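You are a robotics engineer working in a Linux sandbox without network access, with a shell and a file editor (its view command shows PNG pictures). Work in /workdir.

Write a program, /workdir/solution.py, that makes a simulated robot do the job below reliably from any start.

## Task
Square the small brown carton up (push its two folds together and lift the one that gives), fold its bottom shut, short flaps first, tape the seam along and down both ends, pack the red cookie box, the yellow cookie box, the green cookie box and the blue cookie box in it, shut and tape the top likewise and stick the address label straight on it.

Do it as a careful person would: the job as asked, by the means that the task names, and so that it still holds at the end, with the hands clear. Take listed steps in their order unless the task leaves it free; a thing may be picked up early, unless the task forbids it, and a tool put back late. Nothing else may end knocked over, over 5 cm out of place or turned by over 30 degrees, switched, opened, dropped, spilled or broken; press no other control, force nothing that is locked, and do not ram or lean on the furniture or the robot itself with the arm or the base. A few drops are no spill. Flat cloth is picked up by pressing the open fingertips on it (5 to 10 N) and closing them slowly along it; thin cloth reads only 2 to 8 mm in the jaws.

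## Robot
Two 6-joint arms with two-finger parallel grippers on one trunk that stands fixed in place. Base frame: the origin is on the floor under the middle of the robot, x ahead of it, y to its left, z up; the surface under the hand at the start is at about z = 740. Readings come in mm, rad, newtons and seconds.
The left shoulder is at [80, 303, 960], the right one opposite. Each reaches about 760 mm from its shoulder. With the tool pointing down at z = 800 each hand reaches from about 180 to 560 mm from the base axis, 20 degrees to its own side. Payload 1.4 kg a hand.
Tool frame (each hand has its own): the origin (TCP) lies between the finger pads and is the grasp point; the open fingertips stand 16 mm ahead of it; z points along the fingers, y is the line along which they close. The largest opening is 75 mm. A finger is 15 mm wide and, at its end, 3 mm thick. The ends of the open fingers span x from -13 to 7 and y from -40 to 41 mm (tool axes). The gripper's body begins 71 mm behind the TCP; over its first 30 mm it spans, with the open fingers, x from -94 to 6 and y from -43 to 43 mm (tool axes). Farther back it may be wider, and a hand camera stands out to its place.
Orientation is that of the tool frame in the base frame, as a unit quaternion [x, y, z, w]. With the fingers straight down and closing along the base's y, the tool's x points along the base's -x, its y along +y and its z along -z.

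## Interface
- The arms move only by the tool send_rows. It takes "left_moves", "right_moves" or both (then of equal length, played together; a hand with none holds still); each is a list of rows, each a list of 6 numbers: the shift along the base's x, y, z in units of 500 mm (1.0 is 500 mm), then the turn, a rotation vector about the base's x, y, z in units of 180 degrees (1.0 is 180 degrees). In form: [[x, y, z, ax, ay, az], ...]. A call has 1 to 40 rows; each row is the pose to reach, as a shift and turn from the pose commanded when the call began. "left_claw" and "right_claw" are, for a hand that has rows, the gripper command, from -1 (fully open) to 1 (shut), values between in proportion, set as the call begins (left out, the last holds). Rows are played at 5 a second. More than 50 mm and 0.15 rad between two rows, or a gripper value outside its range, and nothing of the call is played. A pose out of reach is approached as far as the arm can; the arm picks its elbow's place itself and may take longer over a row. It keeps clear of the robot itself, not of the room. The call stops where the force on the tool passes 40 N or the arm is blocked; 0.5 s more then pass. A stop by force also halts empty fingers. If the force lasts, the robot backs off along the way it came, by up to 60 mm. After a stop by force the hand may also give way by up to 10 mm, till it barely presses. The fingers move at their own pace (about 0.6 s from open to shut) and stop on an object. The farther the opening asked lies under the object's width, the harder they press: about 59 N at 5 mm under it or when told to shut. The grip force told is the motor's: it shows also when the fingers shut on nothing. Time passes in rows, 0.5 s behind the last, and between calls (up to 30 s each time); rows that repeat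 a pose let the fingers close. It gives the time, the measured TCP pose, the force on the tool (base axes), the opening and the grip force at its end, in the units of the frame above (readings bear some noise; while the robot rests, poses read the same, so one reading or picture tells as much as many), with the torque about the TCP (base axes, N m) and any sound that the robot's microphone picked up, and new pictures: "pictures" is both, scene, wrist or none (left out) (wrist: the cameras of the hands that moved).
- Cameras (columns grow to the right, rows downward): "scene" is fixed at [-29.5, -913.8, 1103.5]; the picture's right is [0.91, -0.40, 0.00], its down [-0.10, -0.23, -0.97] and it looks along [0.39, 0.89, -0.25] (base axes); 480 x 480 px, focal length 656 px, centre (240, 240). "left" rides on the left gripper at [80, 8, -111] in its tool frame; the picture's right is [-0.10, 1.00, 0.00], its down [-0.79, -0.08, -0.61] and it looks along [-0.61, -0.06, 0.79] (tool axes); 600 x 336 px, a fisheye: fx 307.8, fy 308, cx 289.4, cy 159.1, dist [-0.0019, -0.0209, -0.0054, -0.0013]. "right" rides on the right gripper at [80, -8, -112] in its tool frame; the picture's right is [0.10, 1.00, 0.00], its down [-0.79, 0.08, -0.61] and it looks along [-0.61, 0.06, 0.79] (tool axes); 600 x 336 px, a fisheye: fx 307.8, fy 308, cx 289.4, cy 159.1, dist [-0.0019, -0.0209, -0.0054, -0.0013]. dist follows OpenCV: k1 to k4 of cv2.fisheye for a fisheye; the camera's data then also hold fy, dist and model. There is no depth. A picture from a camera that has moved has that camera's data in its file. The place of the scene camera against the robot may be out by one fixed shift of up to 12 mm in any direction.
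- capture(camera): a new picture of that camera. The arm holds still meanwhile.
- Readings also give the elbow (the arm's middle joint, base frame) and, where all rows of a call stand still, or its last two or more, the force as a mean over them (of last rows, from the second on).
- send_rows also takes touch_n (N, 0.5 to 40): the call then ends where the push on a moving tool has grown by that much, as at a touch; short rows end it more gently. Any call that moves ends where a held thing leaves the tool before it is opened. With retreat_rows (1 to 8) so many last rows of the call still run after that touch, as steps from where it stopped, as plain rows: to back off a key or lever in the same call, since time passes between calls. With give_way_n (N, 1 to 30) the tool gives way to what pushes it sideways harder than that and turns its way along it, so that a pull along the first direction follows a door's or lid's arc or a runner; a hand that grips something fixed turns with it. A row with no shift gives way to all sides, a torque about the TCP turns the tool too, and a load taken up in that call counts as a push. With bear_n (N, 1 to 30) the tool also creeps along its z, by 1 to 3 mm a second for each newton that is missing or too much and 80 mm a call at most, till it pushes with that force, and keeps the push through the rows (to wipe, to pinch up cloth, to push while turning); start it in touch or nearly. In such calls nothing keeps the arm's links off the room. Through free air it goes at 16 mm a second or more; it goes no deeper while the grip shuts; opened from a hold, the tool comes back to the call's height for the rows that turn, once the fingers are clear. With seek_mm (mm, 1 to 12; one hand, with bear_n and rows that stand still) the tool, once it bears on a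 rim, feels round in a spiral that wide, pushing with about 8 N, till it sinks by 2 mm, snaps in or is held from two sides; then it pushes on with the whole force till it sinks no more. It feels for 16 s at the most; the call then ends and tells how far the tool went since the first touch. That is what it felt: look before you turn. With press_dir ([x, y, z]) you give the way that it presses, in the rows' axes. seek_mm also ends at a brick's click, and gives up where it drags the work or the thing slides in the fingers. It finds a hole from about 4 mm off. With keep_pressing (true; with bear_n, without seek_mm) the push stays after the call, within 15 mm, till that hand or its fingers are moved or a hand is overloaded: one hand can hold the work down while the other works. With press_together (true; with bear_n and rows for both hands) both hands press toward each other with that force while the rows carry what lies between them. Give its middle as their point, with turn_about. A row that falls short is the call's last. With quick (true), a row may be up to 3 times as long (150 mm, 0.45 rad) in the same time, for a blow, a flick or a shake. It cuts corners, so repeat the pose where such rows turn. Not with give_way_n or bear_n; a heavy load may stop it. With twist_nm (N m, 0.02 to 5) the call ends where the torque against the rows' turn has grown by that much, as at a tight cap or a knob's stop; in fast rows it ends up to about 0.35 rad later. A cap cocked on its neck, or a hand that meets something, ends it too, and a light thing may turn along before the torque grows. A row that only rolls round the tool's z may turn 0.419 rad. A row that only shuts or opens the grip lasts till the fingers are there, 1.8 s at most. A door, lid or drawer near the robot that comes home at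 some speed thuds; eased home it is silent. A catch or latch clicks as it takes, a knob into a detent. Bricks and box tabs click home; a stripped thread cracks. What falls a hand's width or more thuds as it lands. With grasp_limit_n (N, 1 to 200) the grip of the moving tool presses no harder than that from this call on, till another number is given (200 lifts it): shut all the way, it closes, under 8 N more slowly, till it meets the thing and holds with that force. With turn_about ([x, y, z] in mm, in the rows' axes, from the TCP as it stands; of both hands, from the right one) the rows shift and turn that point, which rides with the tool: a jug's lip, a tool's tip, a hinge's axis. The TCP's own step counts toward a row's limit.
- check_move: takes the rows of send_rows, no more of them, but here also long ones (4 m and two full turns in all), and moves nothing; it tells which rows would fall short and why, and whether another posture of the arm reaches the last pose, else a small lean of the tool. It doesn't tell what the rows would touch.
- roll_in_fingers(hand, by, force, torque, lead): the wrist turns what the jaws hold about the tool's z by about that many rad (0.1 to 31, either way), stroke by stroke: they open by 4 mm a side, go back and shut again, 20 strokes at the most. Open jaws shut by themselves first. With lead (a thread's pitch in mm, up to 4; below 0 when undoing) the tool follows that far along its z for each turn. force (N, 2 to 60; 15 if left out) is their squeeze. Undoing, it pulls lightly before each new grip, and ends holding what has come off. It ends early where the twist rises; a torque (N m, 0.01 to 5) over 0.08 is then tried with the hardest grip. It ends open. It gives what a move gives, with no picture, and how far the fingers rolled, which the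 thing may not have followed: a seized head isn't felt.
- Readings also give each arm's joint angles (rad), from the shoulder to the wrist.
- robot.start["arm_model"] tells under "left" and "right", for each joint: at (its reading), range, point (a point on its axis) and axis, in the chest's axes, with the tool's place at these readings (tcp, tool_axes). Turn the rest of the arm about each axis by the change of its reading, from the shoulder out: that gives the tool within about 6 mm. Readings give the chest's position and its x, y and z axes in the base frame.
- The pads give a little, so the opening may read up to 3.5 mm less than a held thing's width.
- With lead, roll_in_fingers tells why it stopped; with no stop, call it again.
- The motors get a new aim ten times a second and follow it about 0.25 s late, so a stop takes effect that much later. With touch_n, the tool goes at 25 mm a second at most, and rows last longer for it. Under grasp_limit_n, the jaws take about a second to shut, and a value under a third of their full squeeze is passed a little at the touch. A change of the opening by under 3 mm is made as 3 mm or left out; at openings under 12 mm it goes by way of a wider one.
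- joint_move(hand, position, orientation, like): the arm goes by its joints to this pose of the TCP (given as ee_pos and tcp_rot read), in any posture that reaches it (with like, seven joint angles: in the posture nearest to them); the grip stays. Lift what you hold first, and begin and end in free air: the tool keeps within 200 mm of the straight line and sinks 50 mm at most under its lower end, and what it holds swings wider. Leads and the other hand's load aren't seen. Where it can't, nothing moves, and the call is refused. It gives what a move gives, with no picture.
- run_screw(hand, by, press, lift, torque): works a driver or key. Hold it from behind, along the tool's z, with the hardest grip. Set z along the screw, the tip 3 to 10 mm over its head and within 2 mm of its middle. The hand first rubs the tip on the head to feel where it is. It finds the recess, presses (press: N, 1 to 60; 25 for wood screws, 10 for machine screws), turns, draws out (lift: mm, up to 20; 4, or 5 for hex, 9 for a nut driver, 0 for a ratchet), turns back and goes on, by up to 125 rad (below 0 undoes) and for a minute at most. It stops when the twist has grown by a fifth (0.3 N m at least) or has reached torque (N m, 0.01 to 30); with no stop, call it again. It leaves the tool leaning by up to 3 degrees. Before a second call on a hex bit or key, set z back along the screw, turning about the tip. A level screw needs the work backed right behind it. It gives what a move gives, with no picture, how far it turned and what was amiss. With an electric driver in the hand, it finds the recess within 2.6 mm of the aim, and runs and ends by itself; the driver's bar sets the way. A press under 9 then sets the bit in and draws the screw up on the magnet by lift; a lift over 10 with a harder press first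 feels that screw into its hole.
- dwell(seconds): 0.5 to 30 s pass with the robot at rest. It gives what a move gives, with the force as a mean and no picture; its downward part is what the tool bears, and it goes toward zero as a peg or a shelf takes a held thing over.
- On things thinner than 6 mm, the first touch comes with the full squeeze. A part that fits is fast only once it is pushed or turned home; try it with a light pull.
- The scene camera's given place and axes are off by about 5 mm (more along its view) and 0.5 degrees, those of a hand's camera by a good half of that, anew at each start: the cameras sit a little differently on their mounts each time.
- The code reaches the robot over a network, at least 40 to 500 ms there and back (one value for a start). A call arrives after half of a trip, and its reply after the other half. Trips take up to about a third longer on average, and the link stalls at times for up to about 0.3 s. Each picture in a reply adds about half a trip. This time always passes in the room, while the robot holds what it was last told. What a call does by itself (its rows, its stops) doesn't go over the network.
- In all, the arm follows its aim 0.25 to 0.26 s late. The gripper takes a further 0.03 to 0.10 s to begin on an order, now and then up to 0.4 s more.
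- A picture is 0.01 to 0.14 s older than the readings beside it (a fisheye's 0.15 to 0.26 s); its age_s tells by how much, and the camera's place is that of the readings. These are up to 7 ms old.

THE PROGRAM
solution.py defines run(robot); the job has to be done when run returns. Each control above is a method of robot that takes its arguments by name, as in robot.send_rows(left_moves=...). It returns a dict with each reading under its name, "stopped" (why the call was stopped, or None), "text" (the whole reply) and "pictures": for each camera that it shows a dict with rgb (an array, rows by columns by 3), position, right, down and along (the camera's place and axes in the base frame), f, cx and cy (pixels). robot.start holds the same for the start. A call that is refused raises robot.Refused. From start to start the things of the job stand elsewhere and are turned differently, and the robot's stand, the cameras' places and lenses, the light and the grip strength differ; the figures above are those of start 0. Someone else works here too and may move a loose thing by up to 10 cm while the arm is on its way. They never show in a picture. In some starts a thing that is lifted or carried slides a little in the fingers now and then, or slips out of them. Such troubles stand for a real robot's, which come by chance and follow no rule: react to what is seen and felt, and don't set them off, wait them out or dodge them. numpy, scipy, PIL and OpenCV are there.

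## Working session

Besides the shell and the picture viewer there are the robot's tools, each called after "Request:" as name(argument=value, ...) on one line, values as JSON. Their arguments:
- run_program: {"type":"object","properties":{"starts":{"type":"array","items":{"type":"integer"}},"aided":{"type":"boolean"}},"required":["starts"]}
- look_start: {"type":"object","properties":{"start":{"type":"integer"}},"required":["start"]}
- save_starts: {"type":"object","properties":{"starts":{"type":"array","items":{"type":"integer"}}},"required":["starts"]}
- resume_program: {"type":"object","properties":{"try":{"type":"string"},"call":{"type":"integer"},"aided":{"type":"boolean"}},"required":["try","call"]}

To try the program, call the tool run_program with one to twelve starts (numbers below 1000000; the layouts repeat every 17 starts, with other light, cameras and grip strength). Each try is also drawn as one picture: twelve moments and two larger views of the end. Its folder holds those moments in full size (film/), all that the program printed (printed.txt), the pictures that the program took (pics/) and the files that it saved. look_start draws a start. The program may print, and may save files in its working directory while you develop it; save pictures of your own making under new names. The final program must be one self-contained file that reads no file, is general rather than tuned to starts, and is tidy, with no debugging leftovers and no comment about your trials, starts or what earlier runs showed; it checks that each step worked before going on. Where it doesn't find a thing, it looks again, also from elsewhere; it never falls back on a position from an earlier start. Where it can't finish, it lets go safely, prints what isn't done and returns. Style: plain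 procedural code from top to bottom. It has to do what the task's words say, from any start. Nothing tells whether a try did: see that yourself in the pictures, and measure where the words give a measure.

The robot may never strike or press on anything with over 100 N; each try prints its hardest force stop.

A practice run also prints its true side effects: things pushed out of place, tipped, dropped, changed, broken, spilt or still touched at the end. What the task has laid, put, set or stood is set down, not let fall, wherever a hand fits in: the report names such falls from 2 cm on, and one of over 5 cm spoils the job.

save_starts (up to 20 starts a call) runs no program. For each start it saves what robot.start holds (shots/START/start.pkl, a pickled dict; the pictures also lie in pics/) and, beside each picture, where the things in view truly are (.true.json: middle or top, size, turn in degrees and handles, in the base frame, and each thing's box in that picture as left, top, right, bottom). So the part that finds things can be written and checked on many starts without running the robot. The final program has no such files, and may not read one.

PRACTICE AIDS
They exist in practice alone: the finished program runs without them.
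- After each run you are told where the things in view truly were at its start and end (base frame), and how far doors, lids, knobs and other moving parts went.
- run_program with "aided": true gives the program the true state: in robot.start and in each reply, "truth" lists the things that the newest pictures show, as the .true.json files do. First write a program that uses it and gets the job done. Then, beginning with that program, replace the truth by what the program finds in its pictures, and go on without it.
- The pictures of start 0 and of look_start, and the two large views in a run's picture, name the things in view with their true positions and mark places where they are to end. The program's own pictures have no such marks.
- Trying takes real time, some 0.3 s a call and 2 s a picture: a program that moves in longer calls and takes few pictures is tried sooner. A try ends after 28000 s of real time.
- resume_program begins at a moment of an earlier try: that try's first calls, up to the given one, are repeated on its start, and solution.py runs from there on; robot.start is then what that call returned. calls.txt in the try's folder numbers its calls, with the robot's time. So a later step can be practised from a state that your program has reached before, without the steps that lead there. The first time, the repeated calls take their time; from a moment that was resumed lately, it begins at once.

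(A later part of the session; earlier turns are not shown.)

Request:
resume_program(try="117_start7", call=188, aided=true)

```text
start 7: the program ran to its end; ended at 413 s after 42 calls; force stops 0; side effects: post carton back bottom is still touched; post carton front bottom is still touched; picture: runs/118_start7/film.png
truly, at the start (base frame, mm): small brown carton middle [285.0, 96.0, 741.0], turned -95.0 degrees; red cookie box middle [230.0, 405.0, 759.0], turned -48.0 degrees; small brown carton inside top [241.0, 100.0, 818.0], turned -95.0 degrees; yellow cookie box middle [247.0, 292.0, 759.0], turned -172.0 degrees; green cookie box middle [467.0, 402.0, 759.0], turned 163.0 degrees; blue cookie box middle [483.0, 228.0, 759.0], turned 123.0 degrees; address label middle [501.0, -419.0, 815.0], turned -78.0 degrees; small brown carton back wall middle [272.0, -54.0, 750.0], turned to 178.0 degrees (shut 90.0, open 0.0); small brown carton left wall middle [287.0, 121.0, 748.0], turned to 2.0 degrees (shut 90.0, open 0.0); small brown carton back bottom flap middle [184.0, -46.0, 750.0], turned to 0.0 degrees (shut 90.0, open 0.0); small brown carton front bottom flap middle [197.0, 103.0, 741.0], turned to 0.0 degrees (shut 90.0, open 0.0); small brown carton left bottom flap middle [203.0, 128.0, 748.0], turned to 0.0 degrees (shut 90.0, open 0.0); small brown carton back top flap middle [359.0, -61.0, 750.0], turned to 0.0 degrees (shut 90.0, open 0.0); small brown carton front top flap middle [373.0, 88.0, 741.0], turned to 0.0 degrees (shut 90.0, open 0.0); small brown carton left top flap middle [371.0, 113.0, 748.0], turned to 0.0 degrees (shut 90.0, open 0.0); red tape gun middle [357.0, -254.0, 769.0], turned 12.0 degrees
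truly, at the end (base frame, mm): small brown carton middle [346.0, -40.0, 865.0], turned -94.0 degrees; red cookie box middle [230.0, 405.0, 759.0], turned -48.0 degrees; small brown carton inside top [423.0, -45.0, 910.0], turned -94.0 degrees; yellow cookie box middle [367.0, 452.0, 759.0], turned -132.0 degrees; green cookie box middle [467.0, 402.0, 759.0], turned 163.0 degrees; blue cookie box middle [474.0, 519.0, 759.0], turned 162.0 degrees; address label middle [501.0, -419.0, 815.0], turned -78.0 degrees; small brown carton left bottom flap middle [425.0, 15.0, 912.0], turned to 89.9 degrees (shut 90.0, open 0.0); small brown carton front bottom flap middle [384.0, -43.0, 915.0], turned to 90.2 degrees (shut 90.0, open 0.0); small brown carton back bottom flap middle [461.0, -54.0, 915.0], turned to 90.0 degrees (shut 90.0, open 0.0); small brown carton left wall middle [429.0, 53.0, 865.0], turned to 87.4 degrees (shut 90.0, open 0.0); small brown carton back wall middle [499.0, -57.0, 865.0], turned to 92.6 degrees (shut 90.0, open 0.0); small brown carton right bottom flap middle [420.0, -112.0, 912.0], turned to 89.9 degrees (shut 90.0, open 0.0); small brown carton left top flap middle [429.0, 53.0, 781.0], turned to -0.0 degrees (shut 90.0, open 0.0); small brown carton right wall middle [416.0, -150.0, 865.0], turned to 87.4 degrees (shut 90.0, open 0.0); small brown carton front top flap middle [346.0, -40.0, 778.0], turned to -0.3 degrees (shut 90.0, open 0.0)
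truly, parts that move: small brown carton back wall turns from 90 (shut) to 0 (open) degrees: 178 at the start, 45 to 178 on the way, 92.6 at the end; small brown carton left wall turns from 90 (shut) to 0 (open) degrees: 2 at the start, 2 to 135 on the way, 87.4 at the end; small brown carton back bottom flap turns from 90 (shut) to 0 (open) degrees: 0 at the start, -9.8 to 90.3 on the way, 90 at the end; small brown carton front bottom flap turns from 90 (shut) to 0 (open) degrees: 0 at the start, 0 to 90.3 on the way, 90.2 at the end; small brown carton left bottom flap turns from 90 (shut) to 0 (open) degrees: 0 at the start, -1.1 to 152.5 on the way, 89.9 at the end; small brown carton back top flap turns from 90 (shut) to 0 (open) degrees: 0 at the start, -0.1 to 5.7 on the way, 1.9 at the end; small brown carton front top flap turns from 90 (shut) to 0 (open) degrees: 0 at the start, -3 to 3.1 on the way, -0.3 at the end; small brown carton left top flap turns from 90 (shut) to 0 (open) degrees: 0 at the start, 0 to 0 on the way, -0 at the end
OK to 5 # 188
```

```bash
cd /workdir && W=150 tools/l 118_start7 188 300
```

```text
#193 (56, 0, array([0., 0., 0.])) l d[5 20 -3] F[1 -1 12] w56 mid [420 -22 865] y-90 t90 th87 Bb90 Fb90 Lb90 Rb90
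#195 (56, 0, array([0., 0., 0.])) l d[-8 -12 -1] F[-2 1 7] w56 mid [420 -22 865] y-90 t90 th87 Bb90 Fb90 Lb90 Rb90
#200 (56, 5, array([0., 0., 0.])) l d[3 18 -3] F[1 -1 13] w56 mid [420 -22 865] y-90 t90 th87 Bb88 Fb90 Lb90 Rb90
#202 (56, 5, array([0., 0., 0.])) l d[-11 -12 -1] F[0 1 7] w56 mid [420 -22 865] y-90 t90 th87 Bb89 Fb90 Lb90 Rb90
#207 (47, 0, array([-1. , 5. , 4.5])) l d[1 14 -2] F[1 -3 13] w56 mid [418 -16 870] y-90 t90 th87 Bb90 Fb90 Lb90 Rb90
#209 (47, 0, array([1., -3., 0.])) l d[-6 -15 -1] F[-1 1 7] w56 mid [420 -24 865] y-90 t90 th87 Bb90 Fb90 Lb90 Rb90
#214 (40, 0, array([1. , 25.5, 16.5])) l d[-3 18 3] F[0 -2 14] w56 mid [421 1 882] y-91 t90 th87 Bb90 Fb90 Lb90 Rb90
#216 (40, 0, array([0.5, -3. , 0. ])) l d[-4 -9 -1] F[-2 3 8] w56 mid [420 -28 865] y-91 t90 th87 Bb90 Fb90 Lb90 Rb90
#221 (32, 0, array([1. , 29.5, 18.5])) l d[-2 26 2] F[1 -2 15] w56 mid [422 2 884] y-91 t91 th87 Bb90 Fb90 Lb90 Rb90
#223 (32, 0, array([1.5, -7. , 0. ])) l d[-3 -10 -2] F[-2 3 8] w56 mid [422 -34 865] y-92 t90 th87 Bb90 Fb90 Lb90 Rb90
#228 (24, 0, array([0.5, 41.5, 23.5])) l d[-3 42 1] F[2 -1 16] w56 mid [422 7 888] y-92 t91 th87 Bb89 Fb90 Lb90 Rb90
#230 (24, 0, array([0.5, -14. , 0. ])) l d[-3 -14 -2] F[-1 3 7] w56 mid [422 -48 865] y-94 t90 th87 Bb90 Fb90 Lb90 Rb90
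```

```bash
cd /workdir && wc -l m/*.py && cat m/h_flaps.py
```

```text
  202 m/a_geo.py
  249 m/b_arm.py
  208 m/c_eye.py
  187 m/d_find.py
   58 m/e_pose.py
  109 m/f_cookie.py
  154 m/g_open.py
  174 m/h_flaps.py
  251 m/i_tape.py
   86 m/j_pack.py
   89 m/k_label.py
   34 m/z_run.py
 1801 total
# ---------------------------------------------------------------- folding the flaps

# Where along its hinge a flap is pinched, at what slant and at what radius.
PINCHES = {LEFT: (20, 35, 54), FAR: (-95, 68, 57)}


def set_carton(place=None, **folds):
    """Note where the carton stands now and how far the named flaps are folded."""
    for k, name in enumerate(('right', 'far', 'left', 'near')):
        CARTON['folds'][k] = folds.get(name, CARTON['folds'][k])

    def shape(place):
        return standing_carton(place, CARTON['folds'], *place[3:])

    top = CARTON['rim'] + 75 * (min(CARTON['folds']) < 45)
    pattern = [('brown', z, weight, *patch) for s in (1, -1)
               for z, weight, out, width in ((8, 1, 0, 6), (top / 2, 1, 0, 6), (top - 8, 1, 0, 6), (0, -1, 18, 20), (top, -1, 18, 20))
               for patch in (((100 + out) * s, 0, width, 140), (0, (75 + out) * s, 190, width))]
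    KINDS['carton'] = dict(pattern=pattern, top=top, colour='brown', shape=shape, rest=blocks(), bulk=shape,
                           spread=(10, 10, 6, 3), searches=(32, 18, 10, 7), least=.12)
    put('carton', PLACE['carton'] if place is None else place)


def sight_carton(hand):
    return sight('carton', PLACE['carton'][2] + np.arange(-48, 49, 4), [hand])


def felt_place(hand):
    """Where the carton stands, by how far the hand that holds it has given way."""
    (p, R), (aimed_p, aimed_R) = where(hand), aim(hand)
    turn = np.degrees(rotvec(R @ aimed_R.T)[2])
    return vec(*(p + rz(turn) @ (spot(PLACE['carton']) - aimed_p))[:2], PLACE['carton'][2] + turn)


def holding(hand, side, place, fold=0):
    along, slant, radius = PINCHES[side]
    return pinch(hand, hinge_of(place, side, along), place[2] + side, fold, slant, radius)


def hold_flap(hand, side, width):
    """Pinch an upright flap."""
    pose = holding(hand, side, PLACE['carton'])
    travel(hand, above(behind(pose, 25), 35), jaw=width)
    go(hand, pose, step=15, hold=1)
    if not .4 < grip(hand, 0) < 10:
        raise RuntimeError('the fingers missed a flap')
    state('holds')  #D


def drag_carton(hand, goal):
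    """Slide the carton to a place by the flap that this hand holds, leading the hand by what it lags."""
    place, (p, R) = PLACE['carton'], where(hand)
    seat = (p - spot(place)) @ rz(place[2])
    upright = rz(-felt_place(hand)[2]) @ aim(hand)[1]

    def pose(at):
        return spot(at, *seat), rz(at[2]) @ upright

    lead = np.zeros(3)
    for _ in range(4):
        go(hand, above(pose(goal + lead), 4), step=15, turn=4, hold=2)
        set_carton(goal + lead)
        lag = goal - felt_place(hand)
        state(lag)  #D
        if length(lag * (1, 1, 3)) < 5:
            break
        lead = np.clip(lead + lag, (-25, -25, -8), (25, 25, 8))
    set_carton(goal - lag)
    go(hand, pose(goal - lag), hold=1)


def leave_flap(hand):
    grip(hand, 14)
    go(hand, above(behind(aim(hand), 55), 5), step=20)


def fold_flap(hand, side, along, yaw, pitch, roll, torque, beyond=()):
    """Push a flap flat with the pad of the outer finger while the other hand holds the carton.

    With angles beyond, the flap is bent on into the carton and let go, so that it stays down.
    """
    holder = OTHER[hand]

    def poses(fold, radius, push=0, off=0, width=75):
        place = felt_place(holder)
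        point, normal = flap_point(hinge_of(place, side, along), place[2] + side, fold, radius, 3 + off)
        steep = np.interp(fold, (90, 150), (1, .55))
        R = ori(place[2] + yaw, pitch * steep, roll * steep)
        force = -push / radius * normal
        hold = aim(holder)
        if side == NEAR:
            # The far flap swings back while the near one passes the fingers that hold it.
            hold = holding(holder, FAR, PLACE['carton'], np.interp(fold, (28, 46, 72, 90), (58, 43, 43, 56)))
        return {hand: pushing(hand, tip(point + np.sign(roll) * width / 2 * R[:, 1], R), (point, force)),
                holder: pushing(holder, hold, (point, force * (-1, -1, 0)), (hold[0], -2.5 * Z))}

    def felt_fold():
        place, (p, R) = felt_place(holder), where(hand)
        arm = (p + R @ vec(0, -37.5 * np.sign(roll), 16) - hinge_of(place, side)) @ rz(place[2] + side)
        log('   r', np.hypot(arm[0], arm[2]), place)  #D
        return np.degrees(np.arctan2(-arm[0], arm[2])) + 3

    travel(hand, above(poses(0, 45, off=22)[hand], 50), jaw=75)
    move(poses(0, 45, off=12), step=20, hold=1)
    fold = 0
    for _ in range(14):
        move(poses(fold, np.interp(fold, (0, 50, 90), (47, 56, 48)), torque), step=6, hold=1)
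        felt = felt_fold()
        state((fold, round(felt), round(torque)))  #D
        if felt > 85:
            break
        torque, fold = np.clip(torque + 4 * (fold - felt), 100, 500), round(np.clip(felt + 20, 20, 90))
    else:
        raise RuntimeError('a flap did not fold')
    if beyond:
        for width in (45, 15):
            move(poses(92, 48, 190, width=width), jaws={hand: width}, step=8, hold=1)
        move(*[poses(fold, 46, 210, width=15) for fold in beyond], step=8, hold=12)
        state('over')  #D
        move(*[poses(fold, 48, width=15) for fold in (125, 105, 85)], step=15)
        go(hand, above(aim(hand), 90))
        state('left it')  #D


def lid_pose(place, along, press, roll=0, width=56, pitch=56, pull=0):
    """The left fingers on the two long flaps; with a roll, the one on the far flap is higher."""
    R = ori(place[2], pitch, roll)
    point = spot(place, along, -28, CARTON['rim'] + 4) + R[:, 1] * width / 2
    return pushing('left', tip(point, R), (point, heading(place[2]) * pull - press * Z))


def fold_shut():
    """Fold the short flaps and then the long ones, which the left hand keeps down."""
    sight_carton('left')
    hold_flap('left', LEFT, 60)
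    leave_flap('right')
    goal, beyond = ((412, -18, -90), (110, 130, 150)) if CARTON['rim'] > 150 else ((415, -15, -86), (110, 133))
    for _ in range(2):
        make_way('right')
        drag_carton('left', vec(*goal))
        if length((sight_carton('right') - goal) * (1, .5, 4)) < 12:
            break
    state('dragged')  #D
    fold_flap('right', RIGHT, -22, 90, 15, 25, 190, beyond)
    set_carton(right=75)
    hold_flap('right', FAR, 40)
    leave_flap('left')
    fold_flap('left', LEFT, 22, 90, 15, -25, 190, beyond)
    set_carton(left=75)
    place = felt_place('right')
    point = spot(place, 0, -25, CARTON['rim'] - 2)
    press = pushing('left', tip(point, ori(place[2] + 90, 28)), (point, -2 * Z))
    travel('left', above(press, 60), jaw=75)
    go('left', press, step=12, hold=1)
    state('pressed')  #D
    for fold in (25, 58):
        pose = holding('right', FAR, PLACE['carton'], fold)
        go('right', pushing('right', pose, (pose[0], -2 * Z)), step=10, hold=1)
        state(fold)  #D
    set_carton(right=88, left=88, far=58)
    go('left', above(press, 85))
    fold_flap('left', NEAR, -45, 0, 24, 25, 290)
    place = felt_place('right')
    leave_flap('right')
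    state('right off')  #D
    for press, roll, width, pitch in ((10, 12, 70, 26), (13, 5, 62, 34), (14, 0, 56, 56)):
        go('left', lid_pose(place, -50, press, roll, width, pitch), jaw=width, step=6, turn=4, hold=1)
        state(roll)  #D
    set_carton(place, right=90, far=90, left=90, near=90)
    views = look_from('right', spot(place, 30, 0, CARTON['rim']), vec(-50, -170, 190))
    if not views or not confirm('carton', views, place):
        raise RuntimeError('the flaps do not lie flat')
```

```bash
cd /workdir && cat m/i_tape.py m/z_run.py
```

```text
# ---------------------------------------------------------------- taping

def on_gun(place, grip):
    """Pose of the hand that has this grip on the lying gun."""
    return spot(place, *grip[0][:2], 29), rz(place[2]) @ grip[1]


def taping_grip():
    return vec(-40, -18, 0), ori(180, 12 if CARTON['rim'] > 150 else 4)


def grip_fits(place, grip, spare):
    pose = on_gun(place, grip)
    return fits('right', (pose, above(pose, 55)), 60, ('gun',), spare, spare)


def gun_room(place, zone=()):
    """Distance of the lying gun from all other things and from the boxes of a zone."""
    balls = carried((spot(place, up=29), rz(place[2])), GUN_BALLS)
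    gaps = [(box_distance(balls[:, :3], box) - balls[:, 3]).min() for box in around('gun') + list(zone)]
    return min(gaps + [on_table(vec(*spot(place, u, n)[:2], 0)) + 20 for u, n in ((0, 0), (120, -40))])


def gun_places(near, zone=()):
    """Free places at which the right hand can grip the gun for taping, those near a place first."""
    places = np.random.default_rng(0).uniform((200, -620, -180), (600, -100, 180), (5000, 3))
    off = np.abs(wrap(places[:, 2] - yaw_of((places[:, :2] - shoulder('right')[:2]).T)))
    places = places[(off > 60) & (off < 135)]
    for place in places[np.argsort(length(places[:, :2] - near[:2]) + np.abs(wrap(places[:, 2] - near[2])))]:
        if gun_room(place, zone) > 18 and grip_fits(place, taping_grip(), 9):
            yield place


def gun_drag(start, goal):
    """Poses in which the right hand drags the gun by its handle from start to goal; None if it cannot."""
    step = vec(*(goal - start)[:2], wrap(goal[2] - start[2]))
    way = [start + step * s for s in np.linspace(0, 1, 10)]
    if min(gun_room(place) for place in way[1:-1]) > min(12, gun_room(start) - 2, gun_room(goal) - 2):
        for pitch in (10, 0, 20, -10, 30, -20, 40):
            poses = [on_gun(place, (vec(pitch * .8 - 82, -18, 0), ori(0, pitch))) for place in way]
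            if fits('right', poses + [above(poses[0], 55), above(poses[-1], 55)], 60, ('gun',), 6):
                return poses
    return None


def grasp_gun(seat):
    """Shut the right hand on the gun's handle; False if the gun has moved or was missed."""
    before = PLACE['gun']
    travel('right', above(on_gun(before, seat), 55), jaw=60, hold=1)
    if not confirm('gun', [look('right')], before) or length((PLACE['gun'] - before)[:2]) > 20:
        return False
    pose = on_gun(PLACE['gun'], seat)
    go('right', above(pose, 35), pose, step=12, hold=1)
    if 17 < grip('right', 0) < 27:
        return True
    leave_gun()
    return False


def leave_gun():
    grip('right', 60)
    drop_load('right')
    go('right', above(aim('right'), 55))


def drag_gun(poses, goal):
    place = PLACE['gun']
    if grasp_gun(((poses[0][0] - spot(place, up=29)) @ rz(place[2]), rz(-place[2]) @ poses[0][1])):
        go('right', *[pushing('right', above(pose, 2), (pose[0], 2 * Z)) for pose in poses], step=15, turn=5, hold=2)
        put('gun', goal)
        leave_gun()
        log('dragged gun', goal, truth('gun'))  #D


def take_gun():
    """Take the gun up with the taping grip, first turning it on the table so that the wrist can."""
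    for _ in range(6):
        place = sight('gun', hands=['right'])
        if not grip_fits(place, taping_grip(), 3):
            plan = next(((poses, goal) for goal in gun_places(place) for poses in [gun_drag(place, goal)] if poses), None)
            if plan is None:
                break
            drag_gun(*plan)
        elif grasp_gun(taping_grip()):
            hold_gun(taping_grip())
            GUN['taken'] = PLACE['gun']
            del SOLID['gun']
            go('right', gun_pose(spot(PLACE['gun'], *ROLLER[:2], 85), rz(PLACE['gun'][2])), step=12, hold=1)
            gunstate('lifted')  #D
            return
    raise RuntimeError('the tape gun could not be taken')


def put_gun_down(place):
    hold_gun(GUN['grip'])
    roller = spot(place, *ROLLER[:2], 29)
    travel('right', gun_pose(roller + 56 * Z, rz(place[2])), hold=1)
    go('right', gun_pose(roller + 4 * Z, rz(place[2])), on_gun(place, GUN['grip']), step=8, hold=2)
    put('gun', place)
    leave_gun()
    log('gun down', place, truth('gun'))  #D


def park_gun():
    """Lay the gun down where it is out of the way and ready to be taken again."""
    drop_load('right')
    zone = [block((410, 0, 0), (0, 0, 0), (230, 270, 200)), block((395, -225, 0), (0, 0, 113), (140, 90, 100))]
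    put_gun_down(next((place for count in (2, 1) for place in gun_places(GUN['taken'], zone[:count])), GUN['taken']))


def return_gun():
    """Lay the gun down and drag it back to where it was found."""
    drop_load('right')
    home_place = GUN['home']
    goals = [home_place + (x, 0, yaw) for yaw in (0, -8, 8) for x in (0, 18, -18)]

    def drags(place):
        return ((poses, goal) for goal in goals for poses in [gun_drag(place, goal)] if poses)

    put_gun_down(next((place for place in gun_places(home_place) if any(drags(place))), GUN['taken']))
    for _ in range(5):
        place = sight('gun')
        if length((place - home_place)[:2]) < 32 and abs(wrap(place[2] - home_place[2])) < 18:
            return
        plan = next(drags(place), None)
        if plan is None:
            break
        drag_gun(*plan)
    raise RuntimeError('the tape gun could not be put back')


def leaning(pose, press, pull=np.zeros(3)):
    """This pose of the left hand with its fingertips pressing down and pulling."""
    return pushing('left', pose, (behind(pose, -16)[0], pull - press * Z))


def taping_goals(path, holder=None):
    """Goals for points (along, height, lift, push, press) of the roller's way to the left, measured from the seam's middle.

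    holder is the pose and the force with which the left hand keeps the carton still.
    """
    place = PLACE['carton']
    way = -heading(place[2])
    goals = []
    for along, height, lift, push, press in path:
        roller = spot(place, *vec(-along, 0, CARTON['rim'] + 3 + height) + GUN['lead'])
        goals.append({'right': gun_pose(roller, gun_axes(place[2] + 180 + GUN['skew'], lift), push * way - press * Z)})
        if holder:
            goals[-1]['left'] = leaning(*holder, -.7 * push * way)
    return goals


def roll(*path, holder=None, step=5, hold=1):
    """Roll along a path and lead the gun by what it lags where it is free; gives how far along and how high it is."""
    move(*taping_goals(path, holder), step=step, hold=hold)
    along, height, _, push, press = path[-1]
    place, (p, R) = PLACE['carton'], where('right')
    felt = (p + R @ ((ROLLER - GUN['grip'][0]) @ GUN['grip'][1]) - spot(place, up=CARTON['rim'] + 3)) @ rz(place[2])
    GUN['lead'] = np.clip(GUN['lead'] + .7 * (vec(-along, 0, height) - felt) * (push == 0, 1, press == 0), -15, 15)
    GUN['sounds'] += NOW['heard']
    gunstate(path[-1])  #D
    return -felt[0], felt[2]


def start_tape(lid):
    """Stick the tape's end to the right end wall and roll up and over the edge."""
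    travel('right', taping_goals([(-160, -52, 78, 0, 0)])[0]['right'])
    for along in (-145, -130):
        roll((along, -52, 78, 0, 0))
    for push in (4.5, 5.5, 6.5):
        roll((-125, -52, 78, 0, 0), (-114.5, -52, 78, push, 0), holder=lid, hold=9)
        if 'rip' in GUN['sounds']:
            break
    else:
        raise RuntimeError('the tape did not take')
    roll((-114.5, -30, 70, push, 0), (-114.5, -12, 63, push, 0), holder=lid)
    for height in (11, 16, 21):
        if roll((-114.5, 0, 60, 1.5, 0), (-111, height, 58, 1, 0), (-90, height, 56, 0, 0), holder=lid)[0] > -101:
            return
    raise RuntimeError('the tape gun did not get over the edge')


def sent_balls(hand, pose):
    """Balls of an arm where the robot's own guard takes it to be at this pose."""
    return np.concatenate(body(hand, joints(hand, pose) + pose[2] - ARM[hand]['offset'])) - np.r_[ARM[hand]['base'], 0]


def crossing_plans(path):
    """Skews of the gun and holds on the seam behind it, those that leave most room between the crossed arms first."""
    holds = np.random.default_rng(0).uniform((10, -45, -25, 20, -15), (70, 10, 5, 38, 0), (200, 5))
    plans = []
    for GUN['skew'] in range(-6, 7, 2):
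        poses = [goal['right'] for goal in taping_goals(path)]
        if min(slack('right', (pose[0] + 7 * Y, pose[1])) for pose in poses) < 2:
            continue
        right = np.array([sent_balls('right', pose) for pose in poses])
        right[:, 5:10, 3] += 20
        for along, across, *angles in holds:
            holder = tip(spot(PLACE['carton'], along, across, CARTON['rim'] + 4), ori(*angles)), 9
            gap = ball_gap(sent_balls('left', leaning(*holder)), right).min()
            plans.append((min(gap, 20 + gap / 5) - 1.5 * abs(GUN['skew']), GUN['skew'], holder))
    GUN['skew'] = 0
    log('plans', [(round(p[0]), p[1]) for p in sorted(plans, key=lambda plan: -plan[0])[:30:6]])  #D
    return [plan[1:] for plan in sorted(plans, key=lambda plan: -plan[0])[:30:3]]


def end_tape():
    """Roll over the left edge and down that wall, with the left hand on the tape behind the gun, and cut."""
    down = [(114.5, -16, 30, -4, 0), (114.5, -35, 29, -4, 0), (114.5, -54, 28, -4, 0)]
    cuts = [(114.5, -54, lift, -4, 0) for lift in (40, 46, 51, 56)]
    away = [(114.5, -54, 46, 0, 0), (130, -54, 42, 0, 0)]
    roll((99, 11.5, 40, 0, 1.5), (110, 8, 40, 0, .5), (118, -3, 39, 0, 0), (118, -16, 37, 0, 0))
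    for GUN['skew'], holder in crossing_plans(down + cuts + away):
        roll((118, -16, 30, 0, 0))
        travel('left', above(holder[0], 30), jaw=12)
        if allowed(*taping_goals(down + cuts + away, holder)):
            break
    else:
        raise RuntimeError('the left hand cannot steady the carton behind the gun')
    go('left', leaning(*holder), step=10, hold=1)
    GUN['sounds'] = ''
    for point in down:
        roll(point, holder=holder, hold=2)
    for point in cuts:
        if 'snap' not in GUN['sounds']:
            roll(point, holder=holder, hold=4)
    roll(*away, holder=holder)
    go('left', holder[0], above(holder[0], 40))
    park_left()
    if 'snap' not in GUN['sounds']:
        raise RuntimeError('the tape was not cut')
    roll((135, 45, 55, 0, 0), (-130, 55, 60, 0, 0), step=25, hold=0)


def park_left():
    travel('left', pose_at('left', np.radians([10, -25, 90, 55, 90, 0])))


def tape_seam():
    """Roll the tape up the right end wall, along the seam and down the left one, and cut it."""
    place, lid = PLACE['carton'], aim('left')
    GUN.update(lead=np.zeros(3), skew=0, sounds='')
    start_tape((lid, 14))
    roll((-88, 11.5, 56, 0, 6), (-55, 11.5, 56, 0, 6))
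    go('left', lid, *[(lid[0] - heading(place[2]) * back + Z * up, lid[1]) for back, up in ((20, 30), (180, 60))])
    park_left()
    for along, lift in ((-10, 50), (40, 45), (88, 40)):
        roll((along, 11.5, lift, 0, 6), step=8)
    end_tape()


STEPS = [('finding the things', survey), ('laying the carton straight', lay_flat_straight),
         ('squaring the carton up', square_up), ('standing it bottom up', stand_on_its_top),
         ('folding its bottom shut', fold_shut), ('taking the tape gun', take_gun), ('taping the bottom', tape_seam),
         ('laying the tape gun aside', park_gun), ('turning the carton over', turn_over), ('packing the cookie boxes', pack),
         ('folding the top shut', fold_shut), ('taking the tape gun again', take_gun), ('taping the top', tape_seam),
         ('putting the tape gun back', return_gun), ('sticking the label on', stick_label)]




def let_go(hand):
    """Set down what a hand carries, open it and draw it back."""
    if hand == 'right' and 'taken' in GUN and 'gun' not in SOLID and ARM[hand]['holds']:
        put_gun_down(GUN['taken'])
    elif len(ARM[hand]['load']):
        with suppress(RuntimeError):
            shift(hand, Z * (TABLE + 38 - aim(hand)[0][2]), touch_n=8)
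    grip(hand, min(opening(hand) + 15, 75))
    drop_load(hand)
    go(hand, above(behind(aim(hand), 45), 25))


def run(robot):
    begin(robot)
    for number, (_, step) in enumerate(STEPS):
        try:
            step()
        except (RuntimeError, robot.Refused) as trouble:
            print(f'Stopped because {trouble}. Not done: ' + ', '.join(name for name, _ in STEPS[number:]) + '.')
            for hand in HANDS:
                with suppress(RuntimeError, robot.Refused):
                    let_go(hand)
            return
    print('The carton is packed, taped and labelled.')
```

```bash
cd /workdir && cat m/a_geo.py m/b_arm.py m/e_pose.py
```

```text
"""Erects, tapes, fills, shuts and labels a small carton with two arms.

Lengths are in mm, forces in N, joint angles in rad and all other angles in degrees.
A pose is (position, axes), a place is (x, y, yaw) and a box is (centre, axes, half size).
"""
import re
from contextlib import suppress

import cv2
import numpy as np
from scipy.ndimage import map_coordinates
from scipy.optimize import least_squares
from scipy.spatial.transform import Rotation

HANDS = ('left', 'right')
OTHER = {'left': 'right', 'right': 'left'}
SIDE = {'left': 1, 'right': -1}
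TABLE = 740.
X, Y, Z = np.eye(3)
DOWN = np.diag([-1., 1, -1])


# ---------------------------------------------------------------- geometry

def vec(*values):
    return np.array(values, float)


def length(v):
    return np.linalg.norm(v, axis=-1)


def unit(v):
    return v / length(v)[..., None]


def wrap(angle, period=360):
    return (angle + period / 2) % period - period / 2


def spin(axis, radians):
    """Rotation matrices about one coordinate axis."""
    i, j = (axis + 1) % 3, (axis + 2) % 3
    R = np.zeros(np.shape(radians) + (3, 3))
    R[..., axis, axis] = 1
    R[..., i, i] = R[..., j, j] = np.cos(radians)
    R[..., j, i] = np.sin(radians)
    R[..., i, j] = -R[..., j, i]
    return R


def rx(angle):
    return spin(0, np.radians(angle))


def ry(angle):
    return spin(1, np.radians(angle))


def rz(angle):
    return spin(2, np.radians(angle))


def heading(yaw):
    return rz(yaw)[..., 0]


def yaw_of(v):
    return np.degrees(np.arctan2(v[1], v[0]))


def rotvec(R):
    return Rotation.from_matrix(R).as_rotvec()


def rotation(v):
    return Rotation.from_rotvec(v).as_matrix()


def ori(yaw=0, pitch=0, roll=0):
    """Tool axes: fingers down, then tipped to the left by roll, ahead by pitch and turned by yaw."""
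    return rz(yaw) @ ry(-pitch) @ rx(roll) @ DOWN


def axes(z, x):
    z = unit(z)
    x = unit(x - z * (x @ z))
    return np.c_[x, np.cross(z, x), z]


def tip(point, R):
    """The pose that has the fingertips at this point."""
    return point - 16 * R[:, 2], R


def above(pose, height):
    return pose[0] + Z * height, pose[1]


def behind(pose, distance):
    return pose[0] - pose[1][:, 2] * distance, pose[1]


def spot(place, along=0, across=0, up=0):
    """A point given in the axes of a place on the table."""
    return vec(place[0], place[1], TABLE) + rz(place[2]) @ vec(along, across, up)


def block(place, centre, size):
    return spot(place, *centre), rz(place[2]), vec(*size) / 2


def box_distance(points, box):
    d = np.abs((points - box[0]) @ box[1]) - box[2]
    return length(np.maximum(d, 0)) + np.minimum(d.max(-1), 0)


def between(a, b, s):
    """The pose, with its joint preload, at the fraction s of the way from a to b."""
    return a[0] + (b[0] - a[0]) * s, rotation(rotvec(b[1] @ a[1].T) * s) @ a[1], a[2] + (b[2] - a[2]) * s


# ---------------------------------------------------------------- arm model

LOW = np.radians([-148, -42, 28, -88, 2, -118])
HIGH = np.radians([173, 118, 175, 88, 178, 118])
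JOINT_AXES = (2, 1, 1, 1, 2, 0)
JOINT_ZERO = np.radians([0, 0, 90, 0, 90, 0])
LINKS = np.array([(20, 0, 0), (0, 0, 264), (245, 0, 60), (74, 0, 0), (35.3, 0, 0), (131, 0, -44)])
STIFFNESS = vec(80, 80, 80, 10, 10, 10) * 1000
FRICTION = np.radians([.25, .6, .55, .4, .45, .35])
FINGER = np.array([(16, 2.5, -7), (4, 3.5, -15), (-8, 5, -25), (-18, 9, -35), (-36, 17, -55), (-52, 25, -97),
                   (-65, 25, -97)])


def shoulder(hand):
    return vec(60, 300 * SIDE[hand], 960)


def senses(hand):
    return vec(-SIDE[hand], 1, 1, 1, SIDE[hand], -SIDE[hand])


def frames(hand, q):
    """Poses of the six links and, last, of the tool; q may hold many sets of joint angles."""
    angles = (q - JOINT_ZERO) * senses(hand)
    p, R, out = shoulder(hand), np.eye(3), []
    for k in range(6):
        R = R @ spin(JOINT_AXES[k], angles[..., k])
        out.append((p, R))
        p = p + R @ LINKS[k]
    return out + [(p, R @ ry(90))]


def solve(hand, p, R):
    """Joint angles for a tool pose; beyond its reach the arm comes out stretched, outside its limits."""
    w = p - 166.3 * R[:, 2] - 44 * R[:, 0] - shoulder(hand)
    swing = np.arctan2(w[1], w[0])
    R = spin(2, -swing) @ R
    yaw, pitch = np.arcsin(np.clip(R[1, 2], -1, 1)), np.arctan2(-R[2, 2], R[0, 2])
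    r, z = np.hypot(w[0], w[1]) - 20 - 74 * np.cos(pitch), w[2] + 74 * np.sin(pitch)
    upper, fore = length(LINKS[1:3])
    elbow = np.arccos(np.clip((r * r + z * z - upper ** 2 - fore ** 2) / (2 * upper * fore), -1, 1))
    q2 = np.arctan2(r, z) - np.arctan2(fore * np.sin(elbow), upper + fore * np.cos(elbow))
    q3 = elbow + np.arctan2(60, 245) - np.pi / 2
    rest = (spin(1, pitch) @ spin(2, yaw)).T @ R
    angles = vec(swing, q2, q3, wrap(pitch - q2 - q3, 2 * np.pi), yaw, np.arctan2(rest[2, 1], rest[1, 1]))
    return angles * senses(hand) + JOINT_ZERO


def finger_points(opening, side):
    return np.array([(x, side * (opening / 2 + y), z) for z, thick, back in FINGER for x in (back, 7) for y in (0, thick)])


def hand_balls(opening):
    """Balls (x, y, z, radius) that fill the gripper and its camera, in the tool's axes."""
    balls = [(x, side * (opening + thick) / 2, z, thick / 2) for z, thick, back in FINGER[:-1] for side in (1, -1)
             for x in np.linspace(back + thick / 2, 7 - thick / 2, 2 + int(-back / 40))]
    balls += [(x, y, -77, 13) for x in (-85, -58, -32, -5) for y in (-31, 0, 31)]
    balls += [(-44, 0, z, 31) for z in (-110, -135, -160, -185)]
    return np.array(balls + [(-84, 0, -105, 14), (15, 0, -125, 8), (50, 0, -125, 8), (90, 0, -124, 23)])


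def carried(pose, balls):
    """Balls given in a pose's axes, in the base frame."""
    centres = pose[0][..., None, :] + balls[:, :3] @ np.swapaxes(pose[1], -1, -2)
    return np.concatenate([centres, np.broadcast_to(balls[:, 3:], centres.shape[:-1] + (1,))], -1)


def arm_balls(links):
    """Balls that fill the upper arm, and those that fill the forearm and wrist."""
    upper = carried(links[1], np.array([(0, 0, z, 45) for z in (0, 55, 110, 165, 215, 264)]))
    fore = carried(links[2], np.array([(x, 0, 60, 40) for x in (50, 100, 150, 200, 245)]))
    wrist = carried(links[3], np.array([(40, 0, 40, 36), (74, 0, 60, 38)]))
    return upper, np.concatenate([fore, wrist], -2)


def ball_gap(a, b):
    gaps = length(a[..., :, None, :3] - b[..., None, :, :3]) - a[..., :, None, 3] - b[..., None, :, 3]
    return gaps.min((-1, -2))


# ---------------------------------------------------------------- moving
# All poses are true ones: the joint offsets that the cameras find are taken out on the way to the robot.

ROBOT = {}
NOW = {}
ARM = {}
PLACE = {}
SOLID = {}
CARTON = {}
GUN = {}
ROOM = {}


class Slipped(RuntimeError):
    """A held thing has left the fingers."""


def ask(control, **arguments):
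    reply = getattr(ROBOT['link'], control)(**arguments)
    NOW.update(reply, heard=reply.get('heard') or '')
    return reply


def begin(robot):
    ROBOT['link'] = robot
    for store in (NOW, ARM, PLACE, SOLID, CARTON, GUN, ROOM):
        store.clear()
    NOW.update(robot.start)
    for hand in HANDS:
        ARM[hand] = dict(offset=np.zeros(6), base=np.zeros(3), mount=np.zeros(6), load=np.zeros((0, 4)), holds=False)
        rest(hand)
    SOLID['table'] = [block((0, 0, 0), (0, 0, -200), (4000, 4000, 400))]
    SOLID['trunk'] = [block((0, 0, 0), (0, 0, 100), (350, 1000, 80)), block((0, 0, 0), (10, 0, 600), (100, 90, 1000))]


def read_joints(hand):
    return np.delete(NOW[hand + '_joint angles'], 2)


def pose_at(hand, q):
    p, R = frames(hand, q + ARM[hand]['offset'])[-1]
    return p + ARM[hand]['base'], R


def where(hand):
    return pose_at(hand, read_joints(hand))


def aim(hand):
    return ARM[hand]['aim'][:2]


def opening(hand):
    return NOW[hand + '_opening']


def joints(hand, pose):
    return solve(hand, pose[0] - ARM[hand]['base'], pose[1]) - ARM[hand]['offset']


def slack(hand, pose):
    """Degrees that the tightest joint has left at this pose."""
    q = joints(hand, pose)
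    return np.degrees(np.minimum(q - LOW, HIGH - q).min())


def rest(hand):
    """Take the measured pose as the commanded one, as the robot does after a stop."""
    sent = vec(*NOW[hand + '_ee_pos']), Rotation.from_quat(NOW[hand + '_tcp_rot']).as_matrix(), 0
    ARM[hand].update(sent=sent, aim=where(hand) + (0,), drift=np.zeros(6))


def pushing(hand, pose, *loads):
    """The pose with the preload at which the soft joints exert these (point, force) loads."""
    links = frames(hand, joints(hand, pose) + ARM[hand]['offset'])
    torque = [sum(np.cross(at - ARM[hand]['base'] - p, force) for at, force in loads) @ R[:, k]
              for (p, R), k in zip(links, JOINT_AXES)]
    return pose[0], pose[1], torque * senses(hand) / STIFFNESS


def pieces(starts, ends, step, turn):
    """Cut the moves of the hands into equally many pieces of at most step mm and turn degrees."""
    count = max(max(length(ends[h][0] - starts[h][0]) / step,
                    np.degrees(length(rotvec(ends[h][1] @ starts[h][1].T))) / turn) for h in ends)
    return [{h: between(starts[h], ends[h], s) for h in ends} for s in np.linspace(0, 1, int(count) + 2)[1:]]


def make_rows(goals, step, turn):
    """Rows that go straight through the goals, each a {hand: pose}, and lead the joints by their friction.

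    Each row gives, for each hand, the pose to send, the pose aimed at, the way the joints drift and the goal's number.
    """
    rows = [{h: ARM[h] for h in goals[0]}]
    before = {h: joints(h, aim(h)) + ARM[h]['aim'][2] for h in goals[0]}
    for number, goal in enumerate(goals):
        goal = {h: (tuple(pose) + (0,))[:3] for h, pose in goal.items()}
        for piece in pieces({h: rows[-1][h]['aim'] for h in goal}, goal, step, turn):
            raw, drift = {}, {}
            for h, pose in piece.items():
                if slack(h, pose) < -6:
                    log('REACH', h, pose[0], np.degrees(joints(h, pose)))  #D
                    raise RuntimeError(f'a pose lies out of the {h} arm\'s reach')
                watch(h, pose)  #D
                q = joints(h, pose) + pose[2]
                drift[h] = np.clip(rows[-1][h]['drift'] + (q - before[h]) / np.radians(.2), -1, 1)
                before[h] = q
                raw[h] = frames(h, np.clip(q + FRICTION * drift[h], LOW + .01, HIGH - .01))[-1] + (0,)
            rows += [{h: dict(sent=sent[h], aim=piece[h], drift=drift[h], goal=number) for h in goal}
                     for sent in pieces({h: rows[-1][h]['sent'] for h in goal}, raw, 48, 8.3)]
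    return rows[1:]


def as_moves(rows):
    return {h + '_moves': [np.r_[(row[h]['sent'][0] - p) / 500, rotvec(row[h]['sent'][1] @ R.T) / np.pi].tolist() for row in rows]
            for h in rows[0] for p, R, _ in [ARM[h]['sent']]}


def allowed(*goals):
    """Whether the robot itself would go through these goals."""
    return 'fall short' not in ask('check_move', **as_moves(make_rows(goals, 44, 8)[:40]))['text']


def move(*goals, step=35, turn=7, hold=0, jaws=None, **options):
    """Go straight through the goals, each a {hand: pose}.

    Raises RuntimeError if the robot stops on the way, except where open fingers merely part from a thing.
    """
    for h in jaws or {}:
        ARM[h]['holds'] = False
    rows = make_rows(goals, step, turn)
    rows += rows[-1:] * hold
    claws = {h + '_claw': float(1 - width / 37.5) for h, width in (jaws or {}).items()}
    for first in range(0, len(rows), 40):
        part = rows[first:first + 40]
        reply = ask('send_rows', **as_moves(part), **claws, **options)
        if reply['stopped'] or 'out of reach' in reply['text']:
            aims = {h: ARM[h]['aim'] for h in HANDS}
            for h in HANDS if reply['stopped'] else goals[0]:
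                rest(h)
            parted = re.search(r'row (\d+) \((\w+) hand\): the held thing left', reply['stopped'] or '')
            if parted and not ARM[parted[2]]['holds']:
                left_over = goals[part[:int(parted[1])][-1][next(iter(goals[0]))]['goal']:]
                return move(*[{**aims, **goal} for goal in left_over], step=step, turn=turn, hold=hold, **options)
            if parted:
                raise Slipped(f'a thing slipped from the {parted[2]} hand')
            raise RuntimeError(f'a move was stopped ({reply["stopped"] or "out of reach"})')
        for h, row in part[-1].items():
            ARM[h].update(row)


def go(hand, *poses, jaw=None, **options):
    move(*[{hand: pose} for pose in poses], jaws=None if jaw is None else {hand: jaw}, **options)


def shift(hand, by, **options):
    go(hand, (aim(hand)[0] + by, aim(hand)[1]), **options)


def grip(hand, width, force=200):
    """Set the jaws where the hand stands; gives the opening that they come to."""
    ask('send_rows', **{hand + '_moves': [[0.] * 6] * 4, hand + '_claw': float(1 - width / 37.5)}, grasp_limit_n=force)
    ARM[hand]['holds'] = width == 0
    return opening(hand)


def body(hand, q, width=None):
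    """Balls of the upper arm, of the forearm, and of the hand with what it holds."""
    links = [(p + ARM[hand]['base'], R) for p, R in frames(hand, q + ARM[hand]['offset'])]
    tool = np.r_[hand_balls(opening(hand) if width is None else width), ARM[hand]['load']]
    return arm_balls(links) + (carried(links[-1], tool),)


def clearance(hand, q, width=None, ignore=()):
    """Least distance of the arm from all that is known, for one set of joint angles or many."""
    upper, fore, tool = body(hand, q, width)
    balls = np.concatenate([fore, tool], -2)
    gaps = [ball_gap(tool, upper)]
    if 'arm' not in ignore:
        other = np.concatenate(body(OTHER[hand], joints(OTHER[hand], aim(OTHER[hand]))))
        gaps.append(ball_gap(np.concatenate([upper, balls], -2), other) - 25)
    for name in set(SOLID) - set(ignore):
        gaps += [(box_distance(balls[..., :3], box) - balls[..., 3]).min(-1) for box in SOLID[name]]
    return np.min(gaps, 0)


def fits(hand, poses, width, ignore=(), room=5, spare=4):
    """Whether the arm reaches all these poses and is clear there."""
    return (all(slack(hand, pose) > spare for pose in poses)
            and clearance(hand, np.array([joints(hand, pose) for pose in poses]), width, ignore).min() > room)


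def route(hand, start, goal, width, room):
    """Joint-space corners of a way that keeps room mm clear, or less near its ends; None if there is none."""
    ends = [(pose_at(hand, q)[0], q, clearance(hand, q, width)) for q in (start, goal)]

    def free(a, b):
        way = np.linspace(a, b, 3 + int(np.abs((b - a) * (2, 2, 2, 1, 1, .6)).max() / .06))
        p = pose_at(hand, way)[0]
        need = np.min([gap - 1.5 + .12 * (length(p - at) + 40 * length(way - q)) for at, q, gap in ends], 0)
        return all((clearance(hand, way[k::4], width) > np.minimum(need[k::4], room)).all() for k in range(min(4, len(way))))

    if free(start, goal):
        return [goal]
    dice = np.random.default_rng(0)
    vias = [joints(hand, (p + Z * up - R[:, 2] * back, R)) for p, R in (pose_at(hand, start), pose_at(hand, goal))
            for up in (0, 40, 90, 150) for back in (0, 40, 90) if up or back]
    corners = np.array([start, goal, joints(hand, home(hand))])
    vias = np.r_[vias, dice.dirichlet((1, 1, .6), 300) @ corners + dice.normal(0, 1, (300, 6)) * dice.uniform(.1, .6, (300, 1))]
    vias = np.clip(vias, LOW + .06, HIGH - .06)
    vias = vias[clearance(hand, vias, width) > room]
    near_start, near_goal = [], []
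    for via in vias[np.argsort(length(vias - start) + length(vias - goal))][:90]:
        a, b = free(start, via), free(via, goal)
        if a and b:
            return [via, goal]
        for first, second in [(via, v) for v in near_goal[-4:] if a] + [(v, via) for v in near_start[-4:] if b]:
            if free(first, second):
                return [first, second, goal]
        near_start += [via] * a
        near_goal += [via] * b
    return None


def travel(hand, pose, jaw=None, **options):
    """Go to a pose by the joints, round all that is in the way."""
    start, goal = joints(hand, aim(hand)), joints(hand, pose)
    width = max(opening(hand), jaw or 0)
    corners = route(hand, start, goal, width, 28) or route(hand, start, goal, width, 12)
    if corners is None:
        log('NO WAY', hand, pose[0], why(hand, start, width), why(hand, goal, width))  #D
        raise RuntimeError(f'the {hand} arm finds no free way')
    poses = []
    for a, b in zip([start] + corners, corners):
        p = pose_at(hand, np.linspace(a, b, 9))[0]
        count = int(max(8 * length(np.diff(p, axis=0)).max() / 40, length(b - a) / .2)) + 2
        poses += [pose_at(hand, q) for q in np.linspace(a, b, count)[1:]]
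    go(hand, *[p + tuple(pose[2:]) for p in poses], jaw=jaw, **{'step': 44, 'turn': 8, **options})
    if options.get('hold') and length(where(hand)[0] - aim(hand)[0]) > 8: log('lag', hand, where(hand)[0] - aim(hand)[0])  #D


def home(hand):
    return vec(300, 300 * SIDE[hand], 1010), ori(0, 15)


def make_way(hand):
    if not ARM[hand]['holds']:
        travel(hand, home(hand))


# ---------------------------------------------------------------- the carton's shape, and poses of the hands

RIGHT, FAR, LEFT, NEAR = 0, 90, 180, 270
ROLLER = vec(142, -52, 0)
GUN_BALLS = np.array([(x, -18, 0, 15) for x in range(-140, -20, 22)] + [(142, -52, z, 11.5) for z in (-18, 0, 18)]
                     + [(*heading(yaw)[:2] * 34 + (35, 8), z, 22) for yaw in range(0, 360, 45) for z in (-12, 12)]
                     + [(110, -28, z, 18) for z in (-12, 12)])


def flap_point(hinge, out, fold, radius, off):
    """A point at a radius from a flap's hinge and off its inner face, and the flap's outward normal."""
    R = rz(out) @ ry(-fold)
    return hinge + R @ vec(off, 0, radius), R[:, 0]


def hinge_of(place, side, along=0):
    """A point on the upper hinge of the wall that faces side degrees off the carton's long axis."""
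    long_wall = side % 180 != 0
    return spot((place[0], place[1], place[2] + side), 75 if long_wall else 100, along, CARTON['rim'] - 3 * (not long_wall))


def standing_carton(place, folds=(0, 0, 0, 0), shear=0):
    """Floor, walls and upper flaps, with the flaps' folds in the order of the sides 0, 90, 180 and 270."""
    boxes = [block(place, (0, 0, 3), (200, 150, 6))] * (CARTON['rim'] < 150)
    for k, fold in enumerate(folds):
        long_wall = k % 2
        out = place[2] + 90 * k + shear * (not long_wall)
        hinge = spot(place, up=CARTON['rim'] - 3 * (not long_wall)) + heading(place[2] + 90 * k + shear * long_wall) * (100, 75)[long_wall]
        half = (75, 100)[long_wall]
        height = hinge[2] - TABLE
        boxes.append((hinge + heading(out) * 1.5 - Z * height / 2, rz(out), vec(1.5, half + 1, height / 2)))
        boxes.append((flap_point(hinge, out, fold, 37.5, 1.5)[0], rz(out) @ ry(-fold), vec(1.5, half + 1, 37.5)))
    return boxes


def pinch(hand, hinge, out, fold, slant, radius):
    """Pose that pinches a flap at a radius from its hinge, the fingers slanted along the flap from the hand's side."""
    R = rz(out) @ ry(-fold) @ rx(-SIDE[hand] * slant)
    return flap_point(hinge, out, fold, radius, 1.5)[0], R @ axes(-Z, Y * SIDE[hand])


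def gun_axes(way, lift):
    """Axes of the upright gun that rolls toward the yaw way, its handle leading at the angle lift."""
    return rz(way) @ ry(-lift) @ np.c_[-X, Z, Y]


def gun_pose(roller, R, push=np.zeros(3)):
    """Pose of the right hand that bears the gun with its roller here, pushing with this force."""
    origin = roller - R @ ROLLER
    pose = origin + R @ GUN['grip'][0], R @ GUN['grip'][1]
    return pushing('right', pose, (origin + R @ vec(14, -3, 0), 5 * Z), (roller, push))


def hold_gun(grip):
    GUN['grip'] = grip
    ARM['right']['load'] = np.c_[(GUN_BALLS[:, :3] - grip[0]) @ grip[1], GUN_BALLS[:, 3]]
```

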